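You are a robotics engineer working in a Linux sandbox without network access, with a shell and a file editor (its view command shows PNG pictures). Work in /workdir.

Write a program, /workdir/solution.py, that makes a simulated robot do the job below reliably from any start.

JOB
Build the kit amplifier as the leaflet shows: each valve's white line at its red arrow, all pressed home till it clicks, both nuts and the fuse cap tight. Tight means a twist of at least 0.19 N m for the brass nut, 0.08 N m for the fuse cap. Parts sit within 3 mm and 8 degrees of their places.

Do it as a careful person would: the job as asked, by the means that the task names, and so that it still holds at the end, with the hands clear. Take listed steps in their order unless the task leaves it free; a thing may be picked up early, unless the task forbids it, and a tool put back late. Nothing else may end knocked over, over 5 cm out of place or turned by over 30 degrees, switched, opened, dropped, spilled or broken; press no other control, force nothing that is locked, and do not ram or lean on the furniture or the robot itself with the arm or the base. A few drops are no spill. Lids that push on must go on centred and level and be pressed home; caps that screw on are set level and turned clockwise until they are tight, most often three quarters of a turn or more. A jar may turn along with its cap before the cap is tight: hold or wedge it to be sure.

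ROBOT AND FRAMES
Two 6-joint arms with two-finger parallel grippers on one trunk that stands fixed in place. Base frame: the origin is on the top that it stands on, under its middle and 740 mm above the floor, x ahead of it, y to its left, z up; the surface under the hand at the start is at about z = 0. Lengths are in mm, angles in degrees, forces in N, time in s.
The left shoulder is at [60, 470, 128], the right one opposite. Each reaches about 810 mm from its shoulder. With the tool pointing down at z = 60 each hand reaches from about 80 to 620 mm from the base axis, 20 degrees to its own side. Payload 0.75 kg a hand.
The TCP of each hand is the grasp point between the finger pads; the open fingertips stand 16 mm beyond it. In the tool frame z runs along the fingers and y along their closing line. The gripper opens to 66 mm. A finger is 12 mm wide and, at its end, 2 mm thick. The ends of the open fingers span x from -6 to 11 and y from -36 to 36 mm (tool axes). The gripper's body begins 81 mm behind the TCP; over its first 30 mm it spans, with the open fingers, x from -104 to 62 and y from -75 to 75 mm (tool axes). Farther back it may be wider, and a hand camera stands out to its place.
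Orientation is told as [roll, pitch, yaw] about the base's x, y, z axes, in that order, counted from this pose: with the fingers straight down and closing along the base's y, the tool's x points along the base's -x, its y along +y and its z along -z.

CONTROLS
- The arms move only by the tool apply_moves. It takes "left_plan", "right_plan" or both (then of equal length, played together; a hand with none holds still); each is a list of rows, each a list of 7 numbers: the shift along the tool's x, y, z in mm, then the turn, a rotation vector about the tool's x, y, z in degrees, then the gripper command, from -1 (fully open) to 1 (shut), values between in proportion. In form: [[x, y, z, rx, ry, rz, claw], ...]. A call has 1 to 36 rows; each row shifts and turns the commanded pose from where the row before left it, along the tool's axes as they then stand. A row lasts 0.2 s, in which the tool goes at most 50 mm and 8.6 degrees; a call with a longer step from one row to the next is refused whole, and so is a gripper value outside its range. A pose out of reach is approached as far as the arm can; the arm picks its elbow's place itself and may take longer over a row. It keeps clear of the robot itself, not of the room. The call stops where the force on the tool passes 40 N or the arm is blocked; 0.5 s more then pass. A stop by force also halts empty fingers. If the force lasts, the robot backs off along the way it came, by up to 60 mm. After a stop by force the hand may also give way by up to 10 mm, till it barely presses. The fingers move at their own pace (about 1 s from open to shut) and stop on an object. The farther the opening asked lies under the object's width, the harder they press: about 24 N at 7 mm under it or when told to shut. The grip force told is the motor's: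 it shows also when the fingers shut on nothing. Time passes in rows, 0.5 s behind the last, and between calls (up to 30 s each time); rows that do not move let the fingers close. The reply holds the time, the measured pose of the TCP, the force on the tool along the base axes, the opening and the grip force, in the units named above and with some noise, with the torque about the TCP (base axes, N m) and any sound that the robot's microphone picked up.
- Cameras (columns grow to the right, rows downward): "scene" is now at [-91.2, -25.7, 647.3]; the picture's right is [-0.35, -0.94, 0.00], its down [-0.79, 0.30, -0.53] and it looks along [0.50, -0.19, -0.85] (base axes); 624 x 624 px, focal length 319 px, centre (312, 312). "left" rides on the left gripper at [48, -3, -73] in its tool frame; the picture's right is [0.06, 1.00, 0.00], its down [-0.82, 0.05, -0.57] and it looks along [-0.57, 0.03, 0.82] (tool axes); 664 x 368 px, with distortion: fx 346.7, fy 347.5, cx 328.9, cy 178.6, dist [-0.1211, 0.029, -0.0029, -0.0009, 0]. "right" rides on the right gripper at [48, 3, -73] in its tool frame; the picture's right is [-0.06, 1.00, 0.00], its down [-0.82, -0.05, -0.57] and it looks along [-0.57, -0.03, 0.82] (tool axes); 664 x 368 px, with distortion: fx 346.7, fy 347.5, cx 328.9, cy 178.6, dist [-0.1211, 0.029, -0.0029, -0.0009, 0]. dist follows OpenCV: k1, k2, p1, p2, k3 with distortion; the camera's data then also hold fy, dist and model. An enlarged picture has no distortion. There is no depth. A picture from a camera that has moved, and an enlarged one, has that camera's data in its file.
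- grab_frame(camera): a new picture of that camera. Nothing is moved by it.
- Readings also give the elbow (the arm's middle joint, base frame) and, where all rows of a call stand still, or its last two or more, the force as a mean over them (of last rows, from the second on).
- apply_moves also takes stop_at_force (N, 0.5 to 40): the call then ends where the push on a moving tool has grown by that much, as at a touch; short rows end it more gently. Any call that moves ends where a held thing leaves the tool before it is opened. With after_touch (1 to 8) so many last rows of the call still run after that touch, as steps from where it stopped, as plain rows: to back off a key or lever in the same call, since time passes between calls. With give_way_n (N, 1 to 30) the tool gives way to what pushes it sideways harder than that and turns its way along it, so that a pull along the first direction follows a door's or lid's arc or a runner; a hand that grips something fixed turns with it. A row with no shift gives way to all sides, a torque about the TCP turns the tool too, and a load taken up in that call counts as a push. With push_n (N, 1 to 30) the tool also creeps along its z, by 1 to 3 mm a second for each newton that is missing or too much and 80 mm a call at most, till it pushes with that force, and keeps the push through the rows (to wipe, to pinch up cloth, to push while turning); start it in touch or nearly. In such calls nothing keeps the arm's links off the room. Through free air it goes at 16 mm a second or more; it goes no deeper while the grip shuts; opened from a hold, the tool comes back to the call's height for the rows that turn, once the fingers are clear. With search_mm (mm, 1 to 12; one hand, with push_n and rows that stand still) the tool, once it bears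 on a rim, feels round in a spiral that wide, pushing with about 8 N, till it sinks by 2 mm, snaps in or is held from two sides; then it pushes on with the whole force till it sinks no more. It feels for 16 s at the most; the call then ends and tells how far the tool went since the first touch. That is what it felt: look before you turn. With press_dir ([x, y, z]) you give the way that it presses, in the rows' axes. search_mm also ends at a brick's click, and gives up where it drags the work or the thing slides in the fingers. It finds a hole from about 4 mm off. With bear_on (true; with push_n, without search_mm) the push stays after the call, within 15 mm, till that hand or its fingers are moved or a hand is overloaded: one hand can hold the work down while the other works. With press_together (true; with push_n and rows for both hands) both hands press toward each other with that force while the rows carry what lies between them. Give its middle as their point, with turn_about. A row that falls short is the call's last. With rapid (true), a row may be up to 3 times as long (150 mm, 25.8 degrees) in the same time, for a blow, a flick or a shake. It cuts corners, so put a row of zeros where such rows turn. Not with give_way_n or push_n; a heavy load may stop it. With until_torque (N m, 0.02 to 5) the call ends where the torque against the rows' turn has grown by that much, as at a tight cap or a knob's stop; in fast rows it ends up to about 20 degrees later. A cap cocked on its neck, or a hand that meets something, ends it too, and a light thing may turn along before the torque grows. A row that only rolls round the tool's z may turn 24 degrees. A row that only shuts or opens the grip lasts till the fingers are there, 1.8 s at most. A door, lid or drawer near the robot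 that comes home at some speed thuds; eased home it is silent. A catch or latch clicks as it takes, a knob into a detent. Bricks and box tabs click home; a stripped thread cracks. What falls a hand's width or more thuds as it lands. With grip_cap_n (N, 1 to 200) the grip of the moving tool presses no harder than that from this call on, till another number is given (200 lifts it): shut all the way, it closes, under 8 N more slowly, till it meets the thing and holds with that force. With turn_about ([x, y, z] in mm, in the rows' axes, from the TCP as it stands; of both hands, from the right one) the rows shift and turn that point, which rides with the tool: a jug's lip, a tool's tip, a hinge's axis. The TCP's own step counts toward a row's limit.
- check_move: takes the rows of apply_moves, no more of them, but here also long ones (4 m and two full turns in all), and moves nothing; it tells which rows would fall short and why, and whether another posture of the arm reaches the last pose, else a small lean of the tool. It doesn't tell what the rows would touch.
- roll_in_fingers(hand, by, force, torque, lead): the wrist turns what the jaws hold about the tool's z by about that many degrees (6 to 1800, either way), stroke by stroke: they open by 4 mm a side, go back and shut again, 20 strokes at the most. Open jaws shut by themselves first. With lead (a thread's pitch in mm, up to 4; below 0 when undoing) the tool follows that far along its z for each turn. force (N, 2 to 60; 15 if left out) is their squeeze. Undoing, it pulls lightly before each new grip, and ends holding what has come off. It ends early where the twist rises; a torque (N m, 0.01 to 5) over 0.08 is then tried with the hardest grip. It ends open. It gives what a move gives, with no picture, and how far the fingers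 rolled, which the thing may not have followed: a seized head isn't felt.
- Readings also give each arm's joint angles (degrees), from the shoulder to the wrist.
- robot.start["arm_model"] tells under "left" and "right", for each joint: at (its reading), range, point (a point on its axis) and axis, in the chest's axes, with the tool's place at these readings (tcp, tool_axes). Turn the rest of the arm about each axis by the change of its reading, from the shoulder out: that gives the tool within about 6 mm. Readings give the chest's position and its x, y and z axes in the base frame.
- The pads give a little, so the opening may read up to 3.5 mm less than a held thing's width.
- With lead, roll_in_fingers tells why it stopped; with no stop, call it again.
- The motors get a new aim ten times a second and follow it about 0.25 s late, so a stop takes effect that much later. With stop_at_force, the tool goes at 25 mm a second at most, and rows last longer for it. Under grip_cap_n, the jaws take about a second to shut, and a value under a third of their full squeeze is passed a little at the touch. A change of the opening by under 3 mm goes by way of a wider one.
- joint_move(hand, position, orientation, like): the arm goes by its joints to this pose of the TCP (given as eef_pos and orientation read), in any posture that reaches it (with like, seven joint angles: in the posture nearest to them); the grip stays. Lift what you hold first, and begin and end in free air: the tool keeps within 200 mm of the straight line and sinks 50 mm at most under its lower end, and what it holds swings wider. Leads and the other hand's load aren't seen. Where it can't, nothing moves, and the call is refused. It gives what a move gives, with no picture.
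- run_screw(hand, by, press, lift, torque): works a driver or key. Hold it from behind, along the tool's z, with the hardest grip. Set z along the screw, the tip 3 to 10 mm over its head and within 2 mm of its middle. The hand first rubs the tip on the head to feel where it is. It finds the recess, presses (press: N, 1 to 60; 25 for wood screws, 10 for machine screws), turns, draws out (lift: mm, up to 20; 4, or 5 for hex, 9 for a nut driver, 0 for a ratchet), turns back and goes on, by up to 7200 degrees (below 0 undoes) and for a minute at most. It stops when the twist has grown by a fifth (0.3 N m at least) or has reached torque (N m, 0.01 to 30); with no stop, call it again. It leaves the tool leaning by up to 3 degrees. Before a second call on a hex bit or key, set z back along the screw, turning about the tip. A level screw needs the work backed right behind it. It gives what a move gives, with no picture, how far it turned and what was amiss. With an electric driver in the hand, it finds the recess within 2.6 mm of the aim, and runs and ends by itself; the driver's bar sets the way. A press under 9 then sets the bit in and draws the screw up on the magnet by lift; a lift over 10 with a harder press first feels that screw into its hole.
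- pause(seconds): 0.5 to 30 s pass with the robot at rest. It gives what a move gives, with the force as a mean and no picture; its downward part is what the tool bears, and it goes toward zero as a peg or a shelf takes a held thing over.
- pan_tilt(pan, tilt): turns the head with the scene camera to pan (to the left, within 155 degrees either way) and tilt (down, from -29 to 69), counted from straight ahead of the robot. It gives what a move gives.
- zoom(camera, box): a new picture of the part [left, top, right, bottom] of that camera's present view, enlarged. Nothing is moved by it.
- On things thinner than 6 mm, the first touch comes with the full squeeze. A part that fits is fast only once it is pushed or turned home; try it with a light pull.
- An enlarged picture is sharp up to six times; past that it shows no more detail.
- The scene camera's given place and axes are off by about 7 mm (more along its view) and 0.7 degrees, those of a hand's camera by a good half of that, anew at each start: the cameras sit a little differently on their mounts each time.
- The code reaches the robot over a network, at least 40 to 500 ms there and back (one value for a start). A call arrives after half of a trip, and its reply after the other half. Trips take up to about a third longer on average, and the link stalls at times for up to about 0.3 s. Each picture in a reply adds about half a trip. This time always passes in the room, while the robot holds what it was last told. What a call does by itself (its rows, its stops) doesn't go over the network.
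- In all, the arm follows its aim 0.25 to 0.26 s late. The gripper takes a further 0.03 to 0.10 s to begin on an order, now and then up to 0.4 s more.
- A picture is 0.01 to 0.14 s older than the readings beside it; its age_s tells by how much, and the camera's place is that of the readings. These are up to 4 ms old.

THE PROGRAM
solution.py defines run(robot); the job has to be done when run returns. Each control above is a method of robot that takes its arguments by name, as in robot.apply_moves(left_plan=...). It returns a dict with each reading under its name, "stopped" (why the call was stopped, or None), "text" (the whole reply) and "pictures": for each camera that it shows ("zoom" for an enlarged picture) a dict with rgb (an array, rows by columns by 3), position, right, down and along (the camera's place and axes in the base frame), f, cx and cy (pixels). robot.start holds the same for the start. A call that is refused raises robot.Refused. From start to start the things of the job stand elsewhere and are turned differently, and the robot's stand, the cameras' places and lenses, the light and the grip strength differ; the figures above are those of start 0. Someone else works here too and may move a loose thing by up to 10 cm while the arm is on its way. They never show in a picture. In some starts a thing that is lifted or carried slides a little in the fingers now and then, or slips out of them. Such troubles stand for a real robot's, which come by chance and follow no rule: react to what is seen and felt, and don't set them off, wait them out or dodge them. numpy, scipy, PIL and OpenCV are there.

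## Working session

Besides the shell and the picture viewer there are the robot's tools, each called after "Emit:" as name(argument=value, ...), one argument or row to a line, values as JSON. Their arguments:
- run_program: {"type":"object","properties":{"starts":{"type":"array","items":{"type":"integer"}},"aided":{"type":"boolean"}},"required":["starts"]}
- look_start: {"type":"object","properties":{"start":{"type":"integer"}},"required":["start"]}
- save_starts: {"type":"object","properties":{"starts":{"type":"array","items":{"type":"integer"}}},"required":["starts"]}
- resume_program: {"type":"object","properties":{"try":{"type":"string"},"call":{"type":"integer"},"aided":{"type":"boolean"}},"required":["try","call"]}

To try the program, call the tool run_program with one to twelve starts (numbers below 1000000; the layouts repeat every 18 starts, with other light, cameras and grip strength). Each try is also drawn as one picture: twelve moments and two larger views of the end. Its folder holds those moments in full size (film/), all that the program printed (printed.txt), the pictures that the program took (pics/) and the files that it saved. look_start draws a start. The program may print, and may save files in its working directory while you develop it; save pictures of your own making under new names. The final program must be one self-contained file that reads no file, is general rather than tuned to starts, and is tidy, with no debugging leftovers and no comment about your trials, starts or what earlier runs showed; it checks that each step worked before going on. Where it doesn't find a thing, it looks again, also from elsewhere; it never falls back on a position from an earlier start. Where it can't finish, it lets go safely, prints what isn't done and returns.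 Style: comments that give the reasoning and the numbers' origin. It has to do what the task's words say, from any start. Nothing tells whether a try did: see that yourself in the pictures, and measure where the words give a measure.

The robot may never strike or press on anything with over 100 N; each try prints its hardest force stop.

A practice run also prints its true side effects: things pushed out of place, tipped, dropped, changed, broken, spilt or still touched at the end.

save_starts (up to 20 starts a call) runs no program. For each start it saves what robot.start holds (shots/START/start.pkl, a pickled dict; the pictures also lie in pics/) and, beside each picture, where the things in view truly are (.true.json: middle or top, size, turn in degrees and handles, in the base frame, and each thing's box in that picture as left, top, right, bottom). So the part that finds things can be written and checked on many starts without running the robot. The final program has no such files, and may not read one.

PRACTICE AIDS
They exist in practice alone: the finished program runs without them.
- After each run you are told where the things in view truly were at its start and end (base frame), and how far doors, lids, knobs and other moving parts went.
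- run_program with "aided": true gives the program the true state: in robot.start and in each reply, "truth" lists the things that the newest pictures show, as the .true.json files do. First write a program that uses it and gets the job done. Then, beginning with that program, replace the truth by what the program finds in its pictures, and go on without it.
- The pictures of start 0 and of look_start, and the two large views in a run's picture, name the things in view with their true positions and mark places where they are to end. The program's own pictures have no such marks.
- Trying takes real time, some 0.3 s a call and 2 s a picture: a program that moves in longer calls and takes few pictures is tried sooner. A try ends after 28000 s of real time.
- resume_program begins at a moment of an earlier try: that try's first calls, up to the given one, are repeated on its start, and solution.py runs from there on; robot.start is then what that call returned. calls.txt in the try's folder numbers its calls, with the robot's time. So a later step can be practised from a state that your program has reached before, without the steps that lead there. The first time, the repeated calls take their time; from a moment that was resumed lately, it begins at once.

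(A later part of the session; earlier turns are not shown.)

```bash
cd /workdir; cat src/50_room.py src/60_bench.py
```

```text
# ---------------------------------------------------------------------------------------------
# Keeping clear of things
# ---------------------------------------------------------------------------------------------

AMPLE = 20.0


def clearances(solids, poses, points):
    """For each pose, how near its points come to the table or a solid (AMPLE at the most)."""
    poses = np.asarray(poses)
    placed = points @ poses[:, :3, :3].transpose(0, 2, 1) + poses[:, None, :3, 3]
    least = np.minimum(placed[..., 2].min(1), AMPLE)
    owner, placed = np.repeat(np.arange(len(poses)), len(points)), placed.reshape(-1, 3)
    low, high = placed.min(0) - AMPLE, placed.max(0) + AMPLE
    for solid in solids:
        if (solid.low < high).all() and (solid.high > low).all():
            near = np.flatnonzero(placed[:, 2] < solid.high[2] + AMPLE)
            for axis in range(2):
                along = placed[near, axis]
                near = near[(along > solid.low[axis] - AMPLE) & (along < solid.high[axis] + AMPLE)]
            np.minimum.at(least, owner[near], solid.gap(placed[near]))
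    return least


def route(arm, goal, solids, points, wall):
    """Joint angles to pass on the way to a tool pose: up, across and down, as low as is clear.

    It keeps 12 mm from the solids, though near its ends it need be no clearer than they are.
    Long ways pass over the tallest loose part (108 mm), in case one has been moved unseen.
    """
    def overhead(pose, level):
        """Raises the lowest point to a level. Out of reach, the hand leans back over it."""
        lowest = min(put(pose, points), key=lambda point: point[2])
        stops, rise = [], level - lowest[2]
        axis = unit(np.cross(EZ, arm.shoulder - lowest))
        for step in np.diff(np.r_[0:rise:25, max(rise, 0)]):
            pose, lowest = lifted(pose, step), lowest + step * EZ
            for _ in range(20):
                q = arm.solve(pose)
                if q is not None and q[2] > 30:
                    stops.append(q)
                    break
                pose = shift(*lowest) @ twist(np.r_[0, 0, 0, axis]) @ shift(*-lowest) @ pose
        return stops

    def shortfall(stops):
        path = [arm.q]
        for a, b in zip([arm.q] + stops, stops):
            count = int(abs(b - a) @ (0.6, 0.6, 0.5, 0.3, 0.3, 0.12)) + 1
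            path += [a + (b - a) * (k + 1) / count for k in range(count)]
        poses = np.array([arm.pose_at(q) for q in path])
        gaps = np.minimum(clearances(solids, poses, points), arm.elbow_y(np.array(path)) - wall - 23)
        away = length(poses[:, None, :3, 3] - poses[[0, -1], :3, 3])
        return (np.minimum((gaps[[0, -1]] - 1 + 0.05 * away).min(1), 12) - gaps).max()

    start, end, options = arm.pose, arm.reach(goal), []
    near = length(goal[:3, 3] - start[:3, 3]) < 70
    for tucked in (False, True):
        for level in (0, 90, 125, 170, 215, 280)[0 if near else 2:]:
            ups, downs = overhead(start, level), overhead(goal, level)[::-1] + [end]
            middle = []
            if tucked:
                # The arm folds before it swings round, which keeps it off the far things.
                folded = np.array([0, -15, 95, 0, 95, 0])
                middle = [folded + q * (1, 0, 0, 0, 0, 1) for q in ([arm.q, *ups][-1], downs[0])]
            options.append((shortfall(ups + middle + downs), ups + middle + downs))
            if options[-1][0] <= 0:
                return options[-1][1]
    missing, stops = min(options, key=lambda option: option[0])
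    if missing > 8:
        raise Trouble("no clear way")
    return stops


# ---------------------------------------------------------------------------------------------
# The bench: what is known to be where, and how to find out
# ---------------------------------------------------------------------------------------------

# The table within reach of the arms: x from, x to, y from, y to.
TABLE = (-60, 640, -680, 500)
AZIMUTHS = np.arange(0, 360, 10)
SPINS = np.array([turn(2, azimuth) for azimuth in AZIMUTHS])


def pointing_down(at, yaw=0.0, pitch=0.0):
    return shift(*at) @ turn(2, yaw) @ turn(1, pitch) @ TOOL_DOWN


def robot_solids():
    """The flange of the head's pole, and each arm's plate, base and the box behind it."""
    solids = [Solid(np.eye(4), 35, 52)]
    for y in (-470, 470):
        solids += [Solid(shift(60, y), 12, 99), Solid(shift(60, y), 100, 72),
                   Solid(shift(-70, y), 65, half=(65, 60))]
    return solids


class Bench:
    """The robot and its map of the table."""

    def __init__(self, robot):
        self.robot, self.calibration = robot, Calibration()
        self.arms = [Arm(robot, name, self.calibration) for name in ("left", "right")]
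        self.loose, self.mounted, self.lookalikes = [], [], []
        self.racks, self.leaflets = [], []
        # A wall may stand on the right, out of the pictures: it is taken to be as near as the
        # arm's base and the parts allow.
        self.wall = -590.0
        self.overview = self.mosaic = self.clutter = None

    @property
    def chassis(self):
        return self.calibration.chassis()

    def supports(self):
        return ([shape.solid(pose) for shape, pose in self.racks]
                + [LEAFLET.solid(pose) for pose in self.leaflets]
                + [Solid(self.chassis, PLATE + 1, half=(162, 97))] + robot_solids())

    def parts(self, but=None):
        for part in self.mounted:
            part.pose = self.chassis @ part.seat
        return [part for part in self.loose + self.mounted + self.lookalikes if part is not but]

    def solids(self, but=None):
        """All that hides things."""
        return self.supports() + [part.solid for part in self.parts(but)]

    def obstacles(self, but=None):
        """All that a hand must keep off. The robot itself gives its pole a wide berth."""
        fittings = ([(at, PLATE + height, radius) for at, radius, height, _, _ in SOCKETS]
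                    + [(at, 108, 3) for at in STUDS] + [(at, 63.5, 3) for at in SHAFTS]
                    + [(LAMP, 61, 4.6), (FUSE_HOLDER, 68, 7)])
        return (self.solids(but) + [Solid(self.chassis @ shift(*at), *size) for at, *size in fittings]
                + [Solid(np.eye(4), 700, 26), Solid(np.eye(4), 40, 60),
                   Solid(shift(300, self.wall - 50), 900, half=(700, 50))])

    # Looking

    def look(self, camera, points=None, margin=12):
        """A picture with the hands masked; enlarged about some points, if those are given."""
        if points is None:
            view = self.view(self.robot.grab_frame(camera=camera)["pictures"][camera], camera)
        else:
            whole = self.overview
            if camera != "scene":
                whole = View(self.robot.start["pictures"][camera], camera)
                whole.joints = self.calibration.arms[camera].q
            whole.pose = self.calibration.camera(whole)
            pixels, scale = whole.project(points), whole.scale(points.mean(0))
            half = np.maximum(np.ptp(pixels, axis=0) / 2 + margin * scale, 32 * scale)
            half = whole.size * np.clip((half / whole.size).max(), 1 / 12, 1 / 2)
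            middle = np.clip((pixels.min(0) + pixels.max(0)) / 2, half, whole.size - half)
            view = self.view(self.zoom(camera, *middle - half, *middle + half), camera)
        return view

    def zoom(self, camera, *box):
        return self.robot.zoom(camera=camera, box=[*map(float, box)])["pictures"]["zoom"]

    def view(self, picture, camera):
        view = View(picture, camera)
        for arm in self.arms:
            if camera == arm.name:
                view.joints = arm.joints_at(view.stated @ inverse(arm.mount))
            if camera in ("scene", arm.name):
                for piece in hand_pieces(arm.width)[:None if camera == "scene" else 2]:
                    view.cover(put(arm.pose, corners(piece)))
        view.pose = self.calibration.camera(view)
        return view

    def fit_chassis(self, view, wide=False, learn=True, hiding=()):
        """Fits the chassis to a view; if that holds, the calibration learns from it."""
        def outline(view, pose):
            rows = chassis_outline(put(inverse(pose), view.eye))
            return unhidden(np.column_stack([put(pose, rows[:, :3]), rows]), view.eye, hiding)[:, 3:]

        hiding = [*hiding, *(part.solid for part in self.parts() if part in self.mounted)]
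        slopes, noise, expected = self.calibration.apparent(view)
        start = self.chassis
        if wide:
            # Before calibration a hand's camera points wrong by up to 10 degrees, about any axis.
            edges = EdgeMap(view, 2, 1.0)
            poses = [start @ turn(2, yaw) for yaw in (-6, -3, 0, 3, 6)]
            (_, offset), start = max(((edges.best(moved(pose, outline(view, pose)), 70), pose)
                                      for pose in poses), key=lambda entry: entry[0][0])
            swing = np.r_[0, 0, 0, np.degrees(offset[::-1] / view.focal * (-1, 1)), 0]
            start = view.pose @ twist(swing) @ inverse(view.pose) @ start
        fit = Fit([view], outline, self.chassis, expected, (8, 6, 4, 3, 2, 2)[0 if wide else 1:], start)
        fit.sound = fit.support > 0.45 and fit.hits > 25
        if learn and fit.sound:
            self.calibration.learn(view, fit, slopes, noise)
        return fit

    def find_chassis(self):
        self.overview = self.look("scene")
        for rough in [self.chassis] * bool(self.racks) + chassis_candidates(self.overview):
            self.calibration.free_chassis(rough)
            plate = put(rough, rectangle(-150, 150, -95, 95, PLATE, 30)[:, :3])
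            if self.fit_chassis(self.look("scene", plate, 25), wide=True).sound:
                return
        raise Trouble("the chassis is not to be seen")

    def calibrate(self):
        """Each hand looks at the chassis from five sides, high above all that stands about."""
        for arm in self.arms:
            higher = lifted(arm.pose, max(230 - arm.pose[2, 3], 0))
            stops = [q for q in map(arm.solve, (higher, self.home(arm))) if q is not None]
            arm.sync()
            arm.follow(arm.sweep(*stops))
        self.robot.pan_tilt(pan=0, tilt=60)
        self.find_chassis()
        for arm in self.arms:
            middle, good = self.chassis[:3, 3], 0
            for aside, pitch, height, back in ((0, 0, 220, 90), (60, 0, 190, 70), (0, -25, 190, 110),
                                               (-60, 0, 190, 70), (0, 15, 200, 70)):
                yaw = heading(middle - arm.shoulder) + aside
                way = (middle - put(turn(2, yaw), back * EX) - arm.shoulder) * (1, 1, 0)
                at = arm.shoulder * (1, 1, 0) + unit(way) * min(length(way), 470) + height * EZ
                q = arm.solve(pointing_down(at, yaw, pitch))
                if q is not None:
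                    arm.sync()
                    arm.follow(arm.sweep(q))
                    good += self.fit_chassis(self.look(arm.name), wide=good < 3).sound
            arm.follow(arm.sweep(arm.reach(self.home(arm))))
            if good < 3:
                raise Trouble(f"the {arm.name} hand's camera does not make out the chassis")

    def survey(self):
        """Maps the table from eight enlarged pictures of the scene camera, joined into one."""
        for arm in self.arms:
            self.park(arm)
        self.find_chassis()
        side = int(0.48 * self.overview.focal[0])
        tiles = [[self.zoom("scene", x, y, x + side, y + side) for x in 312 + side * np.arange(-2, 2)]
                 for y in (322 - side, 322)]
        joined = np.vstack([np.hstack([tile["rgb"] for tile in row]) for row in tiles])
        self.mosaic = self.view({**tiles[0][0], "rgb": joined}, "scene")
        self.overview.pose = self.mosaic.pose
        if not self.racks:
            self.map_furniture()
        self.map_parts()

    def map_furniture(self):
        for _ in range(2):
            pose = find_furniture([self.overview, self.mosaic], LEAFLET, range(-24, 25, 2),
                                  (380, 710, -500, 930), self.supports()[:-7])
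            self.leaflets += [pose] * (pose is not None)
        for rack in RACKS:
            pose = find_furniture([self.mosaic], rack, range(-6, 7, 2), TABLE, self.supports()[:-7])
            self.racks += [(rack, pose)] * (pose is not None)

    def map_parts(self):
        """Forgets the parts that are no longer where they were, and finds all that are missing."""
        view = self.mosaic
        for part in list(self.loose):
            hiding = in_the_way(self.solids(part), view, part.kind, part.pose)
            shown = unhidden(put(part.pose, part.kind.points), view.eye, hiding)
            in_sight = view.shows(view.project(shown)).sum() > 0.5 * len(part.kind.points)
            if in_sight and recognised(view, part.kind, part.pose, STANDING, hiding, 2).score < 0.35:
                self.loose.remove(part)
        self.adopt([view], self.missing(), TABLE)
        # Edges that no known thing explains may be those of something low, like another kit's parts.
        plain = view.without(self.solids())
        plain.covered = cv2.dilate(plain.covered, np.ones((9, 9)))
        edges = np.clip((view.slopes - 3) / 6, 0, 1) * (plain.covered == 0)
        self.clutter = cv2.GaussianBlur(edges.astype(np.float32), (0, 0), 3 * view.scale(300 * EX))

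    def missing(self):
        have = [part.kind for part in self.loose + self.mounted]
        return {kind: kind.count - have.count(kind) for kind in KINDS if have.count(kind) < kind.count}

    def adopt(self, views, wanted, zone, level=0.0):
        found = find_parts(views, wanted, zone, self.supports(), self.racks, self.parts(), level)
        self.loose += found
        self.wall = min([self.wall] + [part.centre[1] - 95 for part in found])
        return found

    def cluttered(self, points):
        """How much unexplained detail the scene camera saw at some points, from 0 to 1."""
        return self.mosaic.sample(self.mosaic.project(points), self.clutter)[..., 0]

    def in_sight(self, view, points):
        """Which points a view shows."""
        shown = view.shows(view.project(points))
        for solid in self.solids():
            shown &= ~solid.hides(points, view.eye)
        return shown

    def search(self, kind):
        """Looks for a part with the hands' cameras: first where the scene camera can't see."""
        x, y = np.meshgrid(np.arange(*TABLE[:2], 20), np.arange(*TABLE[2:], 20))
        spots = np.stack([x.ravel(), y.ravel(), 0.0 * x.ravel() + 10], 1)
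        far = np.min([length(spots - arm.shoulder) for arm in self.arms], 0)
        free = np.min([solid.gap(spots) for solid in self.supports()], 0) > 12
        order = np.argsort(far + 1000 * self.in_sight(self.mosaic, spots))
        spots = spots[order][(free & (far < 660))[order]]
        while len(spots):
            near = length(spots - spots[0]) < 70
            middle = spots[near].mean(0)
            view = self.look_from_above(middle)
            if view is not None:
                zone = np.repeat(middle[:2], 2) + (-130, 130, -130, 130)
                if self.adopt([view], {kind: 1}, zone):
                    return
                near = (length(spots - middle) < 110) & self.in_sight(view, spots)
            near[0] = True
            spots = spots[~near]
        raise Trouble(f"no {kind.name} is to be found")

    def look_from_above(self, point):
        """A hand's picture of a point from 230 mm away; None if no hand has a clear view."""
        arm = min(self.arms, key=lambda arm: length(arm.shoulder - point))
        # The camera looks between the fingers at this point of the tool frame.
        aim = put(arm.mount, 230 * unit(np.array([0, -0.2, 1])))
        tilts = np.array([turn(1, tilt) for tilt in (0, 20, -20, 40)])
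        tools = (shift(*point) @ SPINS[::3, None, None] @ tilts[:, None] @ SPINS[::3] @ TOOL_DOWN
                 @ shift(*-aim)).reshape(-1, 4, 4)
        eyes = (tools @ arm.mount)[:, :3, 3]
        costs = self.strain(arm, tools) + 8 * (1 - unit(eyes - point)[:, 2])
        hand = np.vstack([BODY_POINTS, finger_points(OPENING)])
        for k in np.argsort(costs)[:min(np.isfinite(costs).sum(), 100)]:
            if (len(unhidden(point[None], eyes[k], self.supports()))
                    and clearances(self.obstacles(), tools[k:k + 1], hand) > 15):
                self.take_turn(arm)
                arm.set_opening(OPENING)
                self.travel(arm, tools[k])
                return self.look(arm.name)
        return None

    # Moving about

    def strain(self, arm, tools):
        """What a posture costs: nothing with all joints well within their ranges, infinity beyond.

        The elbow has the widest margin, since the joints jitter when the arm is nearly straight.
        """
        q = joints(arm.shoulder, tools) - self.calibration.offsets(arm.name, np.zeros(6))
        low, high = q - JOINT_LOW, JOINT_HIGH - q
        cramped = np.maximum(1 - np.minimum(low / (20, 20, 45, 30, 20, 20), high / 15), 0)
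        cost = cramped ** 2 @ (4, 4, 7, 4, 4, 2) + (q[..., 3] / 60) ** 2
        possible = (np.minimum(low, high) > 3).all(-1) & (arm.elbow_y(q) > self.wall + 35)
        return np.where(possible, cost, np.inf)

    @staticmethod
    def home(arm):
        """Where a hand waits: out of the other's way and of the scene camera's view of the table."""
        return pointing_down((300, arm.shoulder[1], 280))

    def park(self, arm):
        if length(arm.pose[:3, 3] - self.home(arm)[:3, 3]) > 60:
            self.travel(arm, self.home(arm))

    def take_turn(self, arm):
        for other in self.arms:
            if other is not arm:
                self.park(other)

    def travel(self, arm, goal):
        """Takes a hand, and what it holds, through free air to a pose."""
        width = arm.width if arm.load else max(arm.width, (1 - arm.claw) * OPENING / 2)
        points = [BODY_POINTS, finger_points(width)]
        if arm.load:
            points.append(put(arm.hold, arm.load.kind.points))
        arm.sync()
        stops = route(arm, goal, self.obstacles(arm.load), np.vstack(points), self.wall)
        if arm.follow(arm.sweep(*stops))["stopped"]:
            raise Trouble(f"the {arm.name} arm met something on its way")
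```

```bash
cd /workdir; cat src/70_plan.py src/80_job.py; cat tmp/p1.py; cat dev/hooks.py dev/data.py
```

```text
# ---------------------------------------------------------------------------------------------
# Choosing hands, grasps and ways. Costs are rough measures of risk: 1 is worth avoiding.
# ---------------------------------------------------------------------------------------------

# Where the pads meet a part: the height on its axis, and how far beyond the TCP that lies. The
# second grip is nearer the fingertips, for where they would come too near the table.
GRIPS = {TRANSFORMER: [(28, 6), (26, 11)], NUT: [(8.5, 10), (10, 12)],
         CAPACITOR: [(41, 5), (38, 11)], RECTIFIER: [(63, 5), (63, 11)],
         SMALL_VALVE: [(38, 6), (36, 11)], SHIELD: [(38, 6), (36, 11)],
         POWER_VALVE: [(57, 5), (57, 11)], FUSE: [(28, 12), (27, 14.5)],
         FUSE_CAP: [(22, 10), (24, 12)], JEWEL: [(7, 12), (8, 13.5)], KNOB: [(11, 10), (12, 12)]}
TILTS = (0, 12, -12, 25, -25, 45, -45, 60, -60)
KEYED, SCREWED = (*BASES, KNOB), (NUT, FUSE_CAP)
# Setting a part down on the way and taking it up again.
DETOUR = 3.0


def girth(kind):
    return 2 * np.interp(GRIPS[kind][0][0], *kind.profile.T[::-1])


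def standoff(kind, grasp):
    """How far back along the tool the fingertips are well clear of a part (35 mm at least)."""
    depths = (grasp[..., :3, 2] @ kind.points.T).min(-1) - (grasp[..., :3, 2] * grasp[..., :3, 3]).sum(-1)
    return np.maximum(26.5 - depths, 35)


def backed(tools, distances):
    tools = np.array(tools)
    tools[..., :3, 3] -= np.asarray(distances)[..., None] * tools[..., :3, 2]
    return tools


def spans(free):
    """For each azimuth, how many degrees are free without a break before it and after it."""
    return [10 * (np.cumprod([np.roll(free, sign * k, -1) for k in range(36)], 0).sum(0) - 1)
            for sign in (1, -1)]


class Place:
    """Where a part belongs: its pose on the chassis, and the height of its foot at the first touch."""

    def __init__(self, kind, at, foot, rim):
        self.kind, self.seat, self.rise = kind, shift(*at, foot), rim - foot


class Planner:
    """Weighs the ways to bring parts of one kind to their places.

    A table holds a cost for each grasp: a row for each grip and tilt, a column for each azimuth
    about the part's axis. A grasp is the tool's pose in the part's frame.
    """

    def __init__(self, bench, kind):
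        self.bench, self.kind, self.tables, self.free_spots = bench, kind, {}, None
        rows = [shift(z=height) @ turn(1, tilt) @ TOOL_DOWN @ shift(z=-depth)
                for height, depth in GRIPS[kind] for tilt in TILTS]
        self.grasps = SPINS @ np.array(rows)[:, None]
        self.second_grip = np.repeat([0, 0.4], len(TILTS))[:, None]

    def table(self, arm, pose, grasps, rise, but=None, fine=False):
        """The cost of each grasp of a part at a pose, and the opening to come and go with.

        The part must be able to rise by so much. Fine work wants a steady, upright hand.
        """
        key = arm.name, pose.tobytes(), grasps.tobytes()
        if key not in self.tables:
            tools, strain = pose @ grasps, self.bench.strain
            leaning = np.degrees(np.arccos(np.clip(-tools[..., 2, 2], -1, 1)))
            costs = (strain(arm, tools) * (1 if fine else 0.5) + (leaning / (15 if fine else 40)) ** 2
                     + 0.3 * strain(arm, lifted(tools, rise))
                     + 0.1 * strain(arm, backed(tools, standoff(self.kind, grasps))))
            costs[leaning > 75] = np.inf
            openings, open_to = np.zeros(costs.shape), np.isfinite(costs)
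            if open_to.any():
                extra, openings[open_to] = self.room(tools[open_to], but, not fine)
                costs[open_to] += extra
            self.tables[key] = costs, openings
        return self.tables[key]

    def room(self, tools, but, on_table):
        """What the things round a hand cost, and how wide its fingers can open."""
        solids = self.bench.obstacles(but)
        gaps = clearances(solids, tools, BODY_POINTS)
        costs, openings = np.full(len(tools), np.inf), np.zeros(len(tools))
        for margin, needed, cost in ((9, 4, 0), (5, 3, 1), (3, 1.5, 3), (2, -1, 10)):
            left = np.flatnonzero(np.isinf(costs) & (gaps > 3))
            if len(left):
                opening = min(girth(self.kind) + 2 * margin, OPENING)
                # Below the fingertips 1 mm is enough: hence the lift.
                fits = left[clearances(solids, lifted(tools[left], needed - 1),
                                       finger_points(opening)) > needed]
                costs[fits], openings[fits] = cost, opening
        if on_table:
            tips = np.array([(x, side * (girth(self.kind) / 2 + out), 13, 1)
                             for x in (-5, 5) for side in (-1, 1) for out in (6, 13)])
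            tips = (tips @ tools.transpose(0, 2, 1))[..., :3]
            costs += 8 * (self.bench.cluttered(tips) * (tips[..., 2] < 18)).mean(1)
        return costs + (np.maximum(15 - gaps, 0) / 8) ** 2, openings

    def at_place(self, arm, place, grasps):
        """The table for mounting a part."""
        pose = self.bench.chassis @ place.seat
        costs, openings = self.table(arm, pose, grasps, place.rise + 6, arm.load, fine=True)
        # The hand's camera looks along the tool's -x, and should have the chassis before it.
        inward = unit(self.bench.chassis[:2, 3] - pose[:2, 3])
        costs = costs + 0.3 * (1 + (pose @ grasps)[..., :2, 0] @ inward)
        if self.kind in SCREWED:
            costs = costs + 120 / np.maximum(sum(spans(costs < costs.min(-1)[:, None] + 5)), 1)
        return costs, openings

    def spots(self):
        """Bare places on the table to stand a part on, and what each costs."""
        if self.free_spots is None:
            bench, radius = self.bench, self.kind.radius
            spots = table_spots(bench.mosaic, (0, 560, -560, 480), 30)
            gaps = np.min([solid.gap(spots + 5 * EZ) for solid in bench.obstacles()], 0) - radius
            keep = (gaps > 14) & bench.in_sight(bench.mosaic, spots + 25 * EZ)
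            spots, gaps = spots[keep], gaps[keep]
            around = spots[:, None] + np.vstack([arc(0, 0, 3, r, 12)[:, :3]
                                                 for r in (5, radius, radius + 12)])
            self.free_spots = spots, 20 * bench.cluttered(around).mean(1) + (np.maximum(40 - gaps, 0) / 20) ** 2
        return self.free_spots

    def likely_spots(self, giver, taken, taker, target):
        """The few spots most worth weighing in full, judged by the arms' reach alone."""
        spots, costs = self.spots()
        places = np.array([shift(*spot) for spot in spots])[:, None, None]
        for arm, grasps in ((giver, taken), (taker, self.grasps[:5])):
            tools = places @ grasps[:, ::3]
            costs = costs + (0.6 * self.bench.strain(arm, lifted(tools, 20))
                             + 3 * (1 + tools[..., 2, 2])).min((1, 2))
        costs, chosen = costs + length(spots - target) / 500, []
        for k in np.argsort(costs)[:np.isfinite(costs).sum()]:
            if len(chosen) < 3 and all(length(spots[k] - spots[j]) > 50 for j in chosen):
                chosen.append(k)
        return [(shift(*spots[k]), self.free_spots[1][k]) for k in chosen]

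    def ways(self, part, place, arm):
        """Yields (cost, grasp, opening to take it with, spot or None) for an arm.

        If the arm already holds the part, its grasp is given. A part that is round, or whose
        line is yet unknown, can be mounted at any azimuth; else only at the one it was taken at.
        """
        def mounting(costs):
            if self.kind not in KEYED:
                return np.broadcast_to(costs.min(1)[:, None], costs.shape)
            if part.marked:
                return costs
            luck = np.minimum(costs, costs.min() + DETOUR + 1).mean(1)
            return np.broadcast_to(luck[:, None], costs.shape)

        if arm.load is part:
            grasps = (SPINS @ inverse(arm.hold))[None]
            taking, openings = np.where(AZIMUTHS == 0, 0, np.inf)[None], np.zeros((1, 36))
        else:
            grasps = self.grasps
            taking, openings = self.table(arm, part.pose, grasps, 25, part)
            taking = taking + self.second_grip
        if np.isinf(taking).all():
            return
        direct = taking + mounting(self.at_place(arm, place, grasps)[0])
        best = np.unravel_index(direct.argmin(), direct.shape)
        yield direct[best], grasps[best], openings[best], None
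        if direct[best] < taking.min() + DETOUR + 1:
            return
        target = put(self.bench.chassis, place.seat[:3, 3])
        for taker in self.bench.arms:
            later = self.at_place(taker, place, self.grasps)[0] + self.second_grip
            if np.isinf(later).all():
                continue
            # By the time it is taken up again its line is known.
            if not (self.kind in KEYED and part.marked):
                later = np.broadcast_to(later.min(1)[:, None], later.shape)
            usable = grasps[taking.min(1) < taking.min() + 6]
            for spot, cost in self.likely_spots(arm, usable, taker, target):
                down = self.table(arm, spot, grasps, 15, arm.load)[0]
                up = self.table(taker, spot, self.grasps, 25, arm.load)[0]
                for k, spin in enumerate(SPINS):
                    first = taking + np.roll(down, -k, 1)
                    second = min((np.roll(up, -k, 1) + later).min(), 40)
                    best = np.unravel_index(first.argmin(), first.shape)
                    yield DETOUR + cost + first[best] + second, grasps[best], openings[best], spot @ spin

    def best(self, part, place, arms):
        """The cheapest way: (cost, arm, grasp, opening, spot or None)."""
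        ways = [(way[0], arm, *way[1:]) for arm in arms for way in self.ways(part, place, arm)]
        return min(ways, key=lambda way: way[0], default=(np.inf,))


def steps():
    """The leaflet's steps in their order: a kind of part and its places."""
    listed = [(TRANSFORMER, STUDS, 50, 108), (NUT, STUDS, 94, 108),
              (CAPACITOR, CAPACITOR_SOCKETS, 50, 58.7), (RECTIFIER, [RECTIFIER_SOCKET], 50, 60.7),
              (SMALL_VALVE, SMALL_SOCKETS, 50, 57.7), (SHIELD, SMALL_SOCKETS, 50, 108),
              (POWER_VALVE, POWER_SOCKETS, 50, 60.7), (FUSE, [FUSE_HOLDER], 54, 68),
              (FUSE_CAP, [FUSE_HOLDER], 58, 86), (JEWEL, [LAMP], 51.5, 61), (KNOB, SHAFTS, 53, 63.5)]
    return [(kind, [Place(kind, at, foot, rim) for at in places]) for kind, places, foot, rim in listed]


def choose(planner, parts, places):
    """The part and place to do next, with an eye to the pair that is left, and the way."""
    ways = {(part, place): planner.best(part, place, planner.bench.arms)
            for part in parts for place in places}

    def in_all(pair):
        rest = [way[0] for other, way in ways.items() if not set(other) & set(pair)]
        return ways[pair][0] + 0.9 * min(min(rest, default=0), 30)

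    pair = min(ways, key=in_all)
    return *pair, ways[pair]
import sys; sys.path[:0]=['dev','tmp']
from data import *
np.set_printoptions(precision=0)
F=pickle.load(open('tmp/furn.pkl','rb'))
class R: start=pickle.load(open('shots/0/start.pkl','rb'))
def mkbench(n):
    S,v,ov=views_of(n); b=Bench(R); b.calibration.free_chassis(S['chassis']); b.mosaic=v; b.overview=ov; b.racks=list(zip(RACKS,F[n]['R'])); b.leaflets=F[n]['L']
    b.loose=[Part(KINDS[k_],p,s) for k_,p,s in pickle.load(open('tmp/parts%d.pkl'%n,'rb'))]
    if n==29: [p for p in b.loose if p.kind is FUSE_CAP][0].pose=shift(135,-575)
    b.wall=min([-590]+[p.centre[1]-95 for p in b.loose]); b.adopt=lambda *a: None; L=list(b.loose); b.map_parts(); b.loose=L
    for a in b.arms: a.q=a.solve(b.home(a)); a.width=66
    return b
def goto(b,a,T):
    pts=[BODY_POINTS,finger_points(a.width)]+([put(a.hold,a.load.kind.points)] if a.load else [])
    try: a.q=route(a,T,b.obstacles(a.load),np.vstack(pts),b.wall)[-1]
    except Trouble as e: a.q=a.solve(T) if a.solve(T) is not None else a.q; return '!'+str(e)
    return ''
tl=lambda T: round(angle(T[:3,2],-EZ))
if __name__=='__main__':
  rng=np.random.default_rng(0)
  for n in map(int,sys.argv[1:]):
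    b=mkbench(n); t0=time.time(); out=[]; relays=0
    for kind,places in steps():
        while places:
            pl=Planner(b,kind); parts=[p for p in b.loose if p.kind is kind]
            part,place,way=choose(pl,parts,places); places.remove(place); txt=''; tot=way[0]
            for hop in range(4):
                if np.isinf(way[0]): txt+=' STUCK'; break
                _,a,G,op,_=way; T=part.pose@G
                for o in b.arms:
                    if o is not a and length(o.pose[:3,3]-b.home(o)[:3,3])>60: txt+=goto(b,o,b.home(o))
                a.width=op; txt+=goto(b,a,backed(T,standoff(kind,G)))+' %s^%d/%d'%(a.name[0],tl(T),(op-girth(kind))/2)
                if kind in KEYED and not part.marked: y=turn(2,rng.uniform(0,360)); part.pose=part.pose@y; G=inverse(y)@G; part.marked=True
                a.load,a.hold,a.width=part,inverse(G),girth(kind); a.q=a.reach(lifted(T,25)); pl=Planner(b,kind); way=pl.best(part,place,[a])
                if np.isinf(way[0]): txt+=' STUCK2'; a.load=None; break
                spot=way[4]
                if spot is None:
                    c=pl.at_place(a,place,(SPINS@G)[None])[0][0]; k=0 if kind in KEYED else c.argmin(); T=b.chassis@place.seat@SPINS[k]@G
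                    txt+=goto(b,a,lifted(T,place.rise+6))+' in %d c%.1f'%(tl(T),c[k]); a.load=None; a.q=a.reach(backed(T,standoff(kind,G))); break
                T=spot@G; txt+=goto(b,a,lifted(T,15))+' v%d@%d,%d'%(tl(T),*spot[:2,3]); part.pose=spot; a.load=None; a.q=a.reach(backed(T,standoff(kind,G))); relays+=1
                way=Planner(b,kind).best(part,place,b.arms)
            b.loose.remove(part); part.seat=place.seat; b.mounted.append(part)
            if tot>7 or '!' in txt or 'STUCK' in txt or hop>1: out.append('%s %.0f:%s'%(kind.name,tot,txt))
    print(n,'%.0fs'%(time.time()-t0),'relays',relays,' | '.join(out),flush=True)
import pickle, time, traceback, sys
np.set_printoptions(precision=2, suppress=True, linewidth=200)
class Spy:
    """dev only: logs every call"""
    def __init__(s, robot):
        s._r=robot; s.start=robot.start; s.Refused=robot.Refused; s.log=[]; s.n=0; s.truth=robot.start.get('truth'); s.t=0; s.arms={}
    def __getattr__(s, name):
        def call(**kw):
            r=getattr(s._r,name)(**kw); s.n+=1; s.t=r.get('t',s.t)
            if r.get('truth') and r.get('pictures'): s.truth=r['truth']
            s.log.append(dict(n=s.n,name=name,kw=kw,r={k:v for k,v in r.items() if k not in('pictures','truth')},cmd={k:(a.command.copy(),a.synced) for k,a in s.arms.items()}))
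            extra=[l for l in r['text'].split('\n') if not l.startswith(('t:','left_','right_','chest','head pan','left joints','right joints')) and 'it has an f' not in l and l.strip()]
            if extra and name not in('grab_frame',): print('   [%d %s]'%(s.n,name),' | '.join(extra),flush=True)
            return r
        return call
    def save(s): pickle.dump(s.log,open('calls.pkl','wb'))
import os; os.environ['OPENBLAS_NUM_THREADS']='1'
import pickle, sys, glob, time, numpy as np
sys.path[:0]=['/workdir/dev','/workdir']
from lib import *
from mont import mont
np.set_printoptions(precision=1,suppress=True,linewidth=200)
def survey(n):
    f='/workdir/tmp/sv%d.pkl'%n
    if not os.path.exists(f):
        P=pickle.load(open(glob.glob('/workdir/runs/01[034]_start%d/pics.pkl'%n)[0],'rb'))
        T=[p for p in P if p['tag']=='tile']; pic=dict(T[0]['p']); pic['rgb']=np.vstack([np.hstack([t['p']['rgb'] for t in T[4*j:4*j+4]]) for j in range(2)])
        truth={}
        for p in P:
            for t in p['truth']: truth[t['name'],tuple(np.round(np.array(t['centre'])/1000,6))]=t
        U=[]
        for t in truth.values():
            if not any(u['name']==t['name'] and length(np.subtract(u['centre'],t['centre']))<5 for u in U): U.append(t)
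        pickle.dump(dict(pic=pic,pose=T[0]['pose'],chassis=T[0]['chassis'],tool=T[0]['tool'],q=T[0]['q'],truth=U,other=[p for p in P if p['tag'] in('lying','lyingzoom','pan','overview')],cal=[p for p in P if p['tag'] is None]),open(f,'wb'))
    return pickle.load(open(f,'rb'))
def mkview(pic,cam,pose):
    v=View(pic,cam); v.pose=pose; return v
def true_chassis(S):
    c=[t for t in S['truth'] if 'chassis' in t['name']][0]; return shift(*c['centre'][:2])@turn(2,c['yaw'])
KN={'output transformer':TRANSFORMER,'plug-in capacitor':CAPACITOR,**{k.name:k for k in KINDS}}
def draw(v,outline,img=None,col=(0,255,0),k=1,off=(0,0)):
    img=v.rgb.copy() if img is None else img
    px,_=in_picture(v,outline)
    for p in px[v.shows(px,0)]:
        q=((p+.5-off)*k-.5).round().astype(int)
        if 0<=q[0]<img.shape[1] and 0<=q[1]<img.shape[0]: cv2.circle(img,tuple(map(int,q)),1 if k>1 else 0,col,-1)
    return img
def crop(v,outline,size=330,pad=1.25,gain=1.0,dots=True):
    px,_=in_picture(v,outline); c=(px.min(0)+px.max(0))/2; h=(px.max(0)-px.min(0)).max()/2*pad+3; k=size/(2*h); off=c-h
    img=cv2.warpAffine(v.rgb,np.array([[k,0,(.5-off[0])*k-.5],[0,k,(.5-off[1])*k-.5]]),(size,size),flags=cv2.INTER_CUBIC)
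    img=(255*(img/255.)**(1/gain)).astype(np.uint8)
    return draw(v,outline,img,k=k,off=off) if dots else img
def cover_fingers(v,p):
    pose,w=p['tool'][v.camera]
    for h in hand_pieces(w)[:2]: v.cover(put(pose,corners(h)))
def robot_solids():
    S=[Solid(np.eye(4),35,52)]
    for y in(-470,470): S+=[Solid(shift(60,y),12,99),Solid(shift(60,y),100,72),Solid(shift(-70,y),65,0,(65,60))]
    return S
def chassis_solid(C): return Solid(C,52,0,(162,97))
def views_of(n):
    S=survey(n)
    if "fixed" not in S:
        v=mkview(S["pic"],"scene",S["pose"]); f=Fit([v],lambda v,p: chassis_outline(put(inverse(p),v.eye)),S["chassis"],(3,3,6,.3,.3,1),(4,3,2,2)); S["pose"]=S["chassis"]@inverse(f.pose)@S["pose"]; S["fixed"]=1; pickle.dump(S,open("/workdir/tmp/sv%d.pkl"%n,"wb"))
    S=survey(n); v=mkview(S['pic'],'scene',S['pose']); o=[p for p in S['other'] if p['tag']=='overview'][0]; ov=mkview(o['p'],'scene',S['pose'])
    for w in(v,ov):
        for pose,wd in S['tool'].values():
            for h in hand_pieces(wd): w.cover(put(pose,corners(h)))
    return S,v,ov
```

```bash
cd /workdir; cat dev/e2.py dev/e_base.py; cat mont.py; ls runs | tail -30
```

```text
K={ # name: d,h,grip(TCP above foot),rim,seat,targets,yaw
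'output transformer':(52,44,34,108,50,STUDS,None),
'brass nut':(24,13,18.5,108,94,STUDS,None),
'plug-in capacitor':(28,58,46,58.7,50,CAPACITOR_SOCKETS,None),
'rectifier valve':(37,102,68,60.7,50,[RECTIFIER_SOCKET],0),
'small valve':(21,57,44,57.7,50,SMALL_SOCKETS,0),
'valve shield':(27,48,44,108,50,SMALL_SOCKETS,None),
'power valve':(32,95,62,60.7,50,POWER_SOCKETS,0),
'fuse':(6,32,40,69.5,50,[FUSE_HOLDER],None),
'fuse cap':(22,30,28,84,56,[FUSE_HOLDER],None),
'jewel':(19,16,20,62,51,[LAMP],None),
'pointer knob':(28,19,21,66,52,SHAFTS,0)}
def kname(n): return 'jewel' if 'jewel' in n else n
class P:
    def __init__(s,t):
        s.name=kname(t['name']); s.d,s.h,s.grip,s.rim,s.seat,s.targets,s.yaw=K[s.name]; s.set(t); s.done=False
    def set(s,t): s.pose=shift(*t['centre'][:2],t['centre'][2]-t['size'][2]/2)@turn(2,t['yaw']); s.t=t
    def points(s): return np.vstack([arc(0,0,z,s.d/2,12)[:,:3] for z in np.linspace(0,s.h,5)])
def show(a,tag,ref=None):
    r=a.reply; n=a.name
    print('  ',tag,'t',r['t'],'' if ref is None else untwist(inverse(ref[0])@a.pose@ref[1]),'F',r.get(n+'_mean force',r[n+'_wrist_force']),r[n+'_moment'],'w',a.width,r[n+'_gripper_force'],flush=True)
def experiment(b):
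    rb=b.robot; b.setup(truth=True); seen={}
    for pan in (80,-80,0):
        rb.pan_tilt(pan=pan,tilt=60); b.look('scene')
    for p in b.pics:
        for t in p['truth']:
            if kname(t['name']) in K: seen[t['name'],tuple(t['centre'])]=t
    parts=[P(t) for t in seen.values()]; print(list(seen)); C=b.cal.chassis()
    variant=int(round(C[0,3]))%2 if VARIANT is None else VARIANT
    def solids(but=None):
        S=[Solid(C,53,0,(162,97)),Solid(np.eye(4),700,30),Solid(np.eye(4),40,60),Solid(shift(530,C[1,3]),250,0,(15,180))]
        S+=[Solid(shift(60,y),150,110) for y in(-470,470)]+[Solid(C@shift(*at),108,4) for at in STUDS]+[Solid(C@shift(*FUSE_HOLDER),70,8)]
        return S+[Solid(p.pose,p.h,p.d/2) for p in parts if p is not but]
    def travel(a,goal,part=None,G=None):
        pts=hand_points(a.width)
        if part is not None: pts=np.vstack([pts,put(inverse(G),part.points())])
        a.sync(); a.follow(a.sweep(*route(a,goal,solids(part),pts)))
    def line(a,goal,step,**kw):
        a.sync(); p=a.pose; n=int(length(goal[:3,3]-p[:3,3])/step)+1
        return a.follow(np.array([a.solve(between(p,goal,(k+1)/n)) for k in range(n)]),**kw)
    def jaw(a,w,**kw): a.set_opening(w); return a.send([[0,0,0,0,0,0,a.claw]],**kw)
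    def rate(a,poses,part,up):
        ok=[i for i,p in enumerate(poses) if a.solve(p) is not None and a.solve(lifted(p,up)) is not None and abs(a.solve(p)[5])<150]
        out=np.full(len(poses),-99.)
        if ok: out[ok]=clearances(solids(part),[poses[i] for i in ok],hand_points(min(part.d+14,66))[hand_points(min(part.d+14,66))[:,2]<8])
        return out
    def Gs(part): return [down((0,0,part.grip),y) for y in range(0,360,15)]
    def best(a,part,pose,up,free):
        G=Gs(part); r1=rate(a,[part.pose@g for g in G],part,45)
        if free:
            r2=rate(a,[pose@g for g in G],part,up); face=lambda T: -abs(a.solve(T)[5])/100 if a.solve(T) is not None else 0
            i=np.argmax(np.minimum(r1,12)+[face(part.pose@g) for g in G]); j=np.argmax(np.minimum(r2,12)+[face(pose@g) for g in G])
            return min(r1[i],r2[j]),G[i],pose@G[j]@inverse(G[i])
        r=np.minimum(r1,rate(a,[pose@g for g in G],part,up)); i=r.argmax(); return r[i],G[i],pose
    def park(a):
        a.set_opening(66); travel(a,down((300,a.shoulder[1],280),0))
    def truth(part,near):
        c=[t for t in rb.truth if kname(t['name'])==part.name]
        if not c: return None
        t=min(c,key=lambda t:length(np.array(t['centre'])-near)); return t if length(np.array(t['centre'])-near)<150 else None
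    def tell(part,pose,tag):
        t=truth(part,put(pose,part.h/2*EZ))
        if t: print('   truth',tag,put(inverse(pose),t['centre'])-part.h/2*EZ,'yaw',round(wrap(t['yaw']-heading(pose[:,0])),1),'tilt',t['tilt'],t['foot_top_z'],t['size'],{k:v for k,v in t.items() if k not in('name','centre','size','yaw','tilt','foot_top_z','box')})
        return t
    def pick(a,part,G):
        o=b.arms['left' if a.name=='right' else 'right']
        if length(o.pose[:3,3]-(300,o.shoulder[1],280))>40: park(o)
        a.set_opening(66); T=part.pose@G; b.note=(part.name,part.pose,None)
        travel(a,lifted(T,max(45,part.h-part.grip+36)) if a.solve(lifted(T,max(45,part.h-part.grip+36))) is not None else lifted(T,45)); b.look(a.name,tag='pre'); t=tell(part,part.pose,'pre')
        if t and length(np.array(t['centre'][:2])-part.pose[:2,3])>1.5: print('MOVED'); G=inverse(turn(2,t['yaw']))@turn(2,heading(part.pose[:,0]))@G; part.set(t); T=part.pose@G; travel(a,lifted(T,45))
        a.set_opening(min(part.d+16,66)); line(a,lifted(T,30),20); line(a,T,8); n=rb.n; m=a.settle(T,0.8); print('   settle',round(m,2),rb.n-n)
        jaw(a,0); show(a,'grip',(T,np.eye(4)))
        G=inverse(part.pose)@a.pose; H=inverse(G); c=put(H,(0,0,part.grip-12)); H=shift(0,-c[1],0)@H; G=inverse(H)
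        line(a,lifted(a.pose,30),10); b.note=(part.name,a.pose@H,H); b.look(a.name,tag='held'); tell(part,a.pose@H,'held'); show(a,'lifted')
        return G
    shown=set()
    def display(a,part,G):
        if part.name in shown: return
        shown.add(part.name); eye=b.overview.eye; s=np.sign(a.shoulder[1]); at=np.array([250,s*230,270.]); ray=unit(at-eye); side=unit(np.cross(ray,EZ))
        for sg in (1,-1):
            for tilt in (45,35,25,15,0):
                z=-np.cos(np.radians(tilt))*EZ+np.sin(np.radians(tilt))*np.cross(side,EZ); y=sg*side
                T=frame(np.array([np.cross(y,z),y,z]).T,at)
                if a.solve(T) is not None: break
            else: continue
            travel(a,T,part,G); pp=a.pose@inverse(G); b.note=(part.name,pp,inverse(G)); b.look('scene',put(pp,part.h/2*EZ),part.h/2+15,tag='show')
    def stand(a,part,G,pose):
        T=pose@G; travel(a,lifted(T,25),part,G); line(a,lifted(T,3),8); a.settle(lifted(T,3),1); line(a,lifted(T,-2),2); show(a,'stand',(pose,inverse(G)))
        jaw(a,min(part.d+16,66)); line(a,lifted(a.pose,45) if a.solve(lifted(a.pose,45)) is not None else lifted(a.pose,25),12); b.note=(part.name,pose,None); b.look(a.name,tag='stood'); t=tell(part,pose,'stood'); part.pose=pose
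        if t: part.set(t)
    def insert(a,part,G,pose):
        H=inverse(G); foot=H[:3,3]; ref=(pose,H); top=lifted(pose,part.rim-part.seat); still=[[0,0,0,0,0,0,1.]]
        travel(a,lifted(top,12)@G,part,G); line(a,lifted(top,4)@G,4); n=rb.n; m=a.settle(lifted(top,4)@G,0.5,foot); print('   settle',round(m,2),rb.n-n,a.bias); show(a,'hover',ref)
        b.note=(part.name,a.pose@H,H); b.look('scene',put(top,(0,0,part.h/3)),60,tag='hover'); b.look(a.name,tag='hover'); tell(part,a.pose@H,'hover')
        d=(a.stated[:3,:3].T@-EZ)
        if variant==0:
            line(a,lifted(top,-8)@G,1.5,stop_at_force=8); show(a,'touch',ref); z=(a.pose@H)[2,3]
            if z>part.rim-3: a.send(still*2,push_n=8,search_mm=5); show(a,'search',ref)
            elif part.rim-part.seat>12: line(a,lifted(pose,-3)@G,3,stop_at_force=8); show(a,'down',ref)
            for f in ((8,) if part.name in('brass nut','fuse cap','fuse','output transformer') else (8,14,20,28)):
                a.send(still*8,push_n=f); show(a,'push%d'%f,ref)
                if 'click' in a.reply['text']: break
        else:
            a.send(still*2,push_n=10 if part.name in('brass nut','fuse cap','fuse','output transformer') else 22,search_mm=5); show(a,'search',ref)
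        b.note=(part.name,a.pose@H,H); b.look(a.name,tag='in'); tell(part,pose,'in')
        if part.name in('brass nut','fuse cap'):
            for k in range(3):
                a.read(rb.roll_in_fingers(hand=a.name,by=360,force=20,torque=0.25 if part.name=='brass nut' else 0.11,lead=1.0+variant)); a.lose_command(); show(a,'roll',ref); b.look(a.name,tag='rolled'); tell(part,pose,'rolled')
                if 'torque' in a.reply['text'].lower() or 'twist' in a.reply['text'].lower() and k>0: break
        a.set_opening(min(part.d+12,66)); a.sync(); jaw(a,min(part.d+12,66)); show(a,'open',ref)
        for up in (50,35,20):
            if a.solve(lifted(a.pose,up)) is not None: line(a,lifted(a.pose,up),10); break
        part.pose=pose; part.done=True; b.note=(part.name,pose,None); b.look(a.name,tag='done'); tell(part,pose,'done')
    for name in K:
        for at in K[name][5]:
            try:
                todo=[p for p in parts if p.name==name and not p.done]
                if not todo: print('NO',name); continue
                pose=C@shift(*at,K[name][4]); up=K[name][3]-K[name][4]+13
                opts=[(*best(a,p,pose,up,p.yaw is None),a,p) for a in b.arms.values() for p in todo]; r,G,T,a,part=max(opts,key=lambda o:min(o[0],8))
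                if r<1:
                    to=min(b.arms.values(),key=lambda a:length(a.shoulder-pose[:3,3])); fro=b.arms['left' if to.name=='right' else 'right']; part=min(todo,key=lambda p:length(p.pose[:3,3]-fro.shoulder))
                    spots=[shift(x,y) for x in(130,160,100,190) for y in(0,-40,40,-70,70) if length(np.array((x,y))-to.shoulder[:2])<540]
                    free=clearances(solids(part),[lifted(s,30) for s in spots],arc(0,0,0,part.d/2+25,16)[:,:3])
                    r,G,T=max([best(fro,part,s,28,True) for s,f in zip(spots,free) if f>3],key=lambda o:min(o[0],10))
                    print('RELAY',name,fro.name,round(r,1),T[:3,3]); G=pick(fro,part,G); display(fro,part,G); stand(fro,part,G,T)
                    a=to; r,G,T=best(a,part,pose,up,part.yaw is None)
                print('PART',name,at,a.name,round(r,1),'reach',round(length((T[:3,3]-a.shoulder)[:2])),flush=True); part.done=True
                if r<-20: continue
                G=pick(a,part,G); display(a,part,G); insert(a,part,G,T)
            except Exception:
                traceback.print_exc(file=sys.stdout)
                for a in b.arms.values():
                    if a.claw==1: jaw(a,66)
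            rb.save()
    for a in b.arms.values(): park(a)
    b.note=None; b.look('scene',put(C,70*EZ),190,tag='end')
def down(at,yaw,pitch=0): return shift(*at)@turn(2,yaw)@turn(1,pitch)@TOOL_DOWN
class B:
    def __init__(s,robot):
        s.robot=robot; s.cal=Calibration(); s.arms={n:Arm(robot,n,s.cal) for n in('left','right')}; robot.arms=s.arms; s.pics=[]; s.note=None
    def look(s,cam,at=None,half=None,tag=None):
        if at is None: p=s.robot.grab_frame(camera=cam)['pictures'][cam]
        else:
            v=View(s.robot.start['pictures'][cam],cam) if cam!='scene' else s.overview
            if cam!='scene': a=s.arms[cam]; v.joints=a.q
            v.pose=s.cal.camera(v); u=v.project(at); w=max(half*v.scale(at),26)*v.size/v.size.min(); w=np.minimum(w,v.size/2); u=np.clip(u,w,v.size-w)
            p=s.robot.zoom(camera=cam,box=[*map(float,u-w),*map(float,u+w)])['pictures']['zoom']
        v=View(p,cam)
        if cam!='scene': a=s.arms[cam]; v.joints=a.joints_at(v.stated@inverse(a.mount))
        v.pose=s.cal.camera(v)
        for a in s.arms.values():
            if cam in('scene',a.name):
                for h in hand_pieces(a.width)[:(9 if cam=='scene' else 2)]: v.cover(put(a.pose,corners(h)))
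        s.pics.append(dict(n=s.robot.n,p=p,cam=cam,pose=v.pose,tag=tag,chassis=s.cal.chassis(),tool={k:(a.pose,a.width) for k,a in s.arms.items()},truth=s.robot.truth,note=s.note,q={k:a.q for k,a in s.arms.items()}))
        return v
    def see(s,v,wide=False):
        out=lambda v,p: chassis_outline(put(inverse(p),v.eye))
        sl,no,ex=s.cal.apparent(v); guess=start=s.cal.chassis()
        if wide:
            em=EdgeMap(v,v.size/2,v.size.max()/2+20,2); best=[]
            for yaw in (-6,-3,0,3,6):
                p=guess@turn(2,yaw); sc,d=em.best(moved(p,out(v,p)),70); best.append((sc,d,p))
            sc,d,p=max(best,key=lambda b:b[0]); start=v.pose@twist(np.r_[0,0,0,np.degrees(d[::-1]/v.focal*(-1,1)),0])@inverse(v.pose)@p
        f=Fit([v],out,guess,ex,(8,6,4,3,2,2) if wide else (4,3,2,2),start)
        s.sup=getattr(s,"sup",[])+[round(f.support,2)]
        if f.support>.5: s.cal.learn(v,f,sl,no); s.pics[-1]['pose']=v.pose; s.pics[-1]['chassis']=s.cal.chassis()
        return f
    def go(s,a,*poses):
        qs=[a.solve(p) for p in poses]; assert all(q is not None for q in qs),[untwist(p) for p in poses]
        a.sync(); return a.follow(a.sweep(*qs))
    def park(s,a):
        p=a.pose.copy(); p[2,3]=max(p[2,3],230)
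        s.go(a,*([p] if a.solve(p) is not None else []),down((300,a.shoulder[1],280),0))
    def setup(s,names=('left','right'),truth=False):
        for a in s.arms.values(): s.park(a)
        s.robot.pan_tilt(pan=0,tilt=60); s.overview=v=s.look('scene')
        s.cal.free_chassis(chassis_candidates(v)[0])
        if truth:
            t=[t for t in s.robot.truth if 'chassis' in t['name']][0]; s.cal.free_chassis(shift(*t['centre'][:2])@turn(2,t['yaw']))
            s.cal.covariance[[36,37,41],[36,37,41]]=.3**2
        s.see(s.look('scene',put(s.cal.chassis(),50*EZ),190),True)
        for n in names:
            a=s.arms[n]; c=s.cal.chassis()[:3,3]; az=heading(c-a.shoulder)
            for i,(dy,pitch,z,back) in enumerate(((0,0,220,90),(60,0,190,70),(0,-25,190,110),(-60,0,190,70),(0,15,200,70))):
                P=c-put(turn(2,az+dy),back*EX); d=P[:2]-a.shoulder[:2]; P[:2]=a.shoulder[:2]+unit(d)*min(length(d),470); P[2]=z
                s.go(a,down(P,az+dy,pitch)); s.see(s.look(n),i<3)
            s.park(a)
        print('chassis',untwist(s.cal.chassis()),min(s.sup))
def run(robot):
    robot=Spy(robot); b=B(robot); T=time.time()
    try: experiment(b)
    except Exception: traceback.print_exc(file=sys.stdout)
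    robot.save(); pickle.dump(b.pics,open('pics.pkl','wb')); print('real',time.time()-T,'sim',robot.t)
import sys
from PIL import Image
def mont(files,out,cols,scale=1.0):
    ims=[Image.open(f).convert('RGB') if isinstance(f,str) else Image.fromarray(f) for f in files]
    ims=[i.resize((int(i.width*scale),int(i.height*scale)),Image.LANCZOS) for i in ims]
    w=max(i.width for i in ims);h=max(i.height for i in ims)
    W=Image.new('RGB',(w*cols,h*((len(ims)+cols-1)//cols)))
    for k,i in enumerate(ims): W.paste(i,((k%cols)*w,(k//cols)*h))
    W.save(out)
if __name__=='__main__':
    mont(sys.argv[4:],sys.argv[1],int(sys.argv[2]),float(sys.argv[3]))
005_start5
006_start12
007_start16
007_start6
007_start7
008_start13
009_start10
009_start13
009_start14
009_start9
010_start18
010_start19
010_start20
010_start21
011_start21
012_start21
013_start22
013_start23
013_start24
013_start25
013_start26
013_start27
013_start28
013_start29
013_start30
013_start31
013_start32
013_start33
014_start34
014_start35
```

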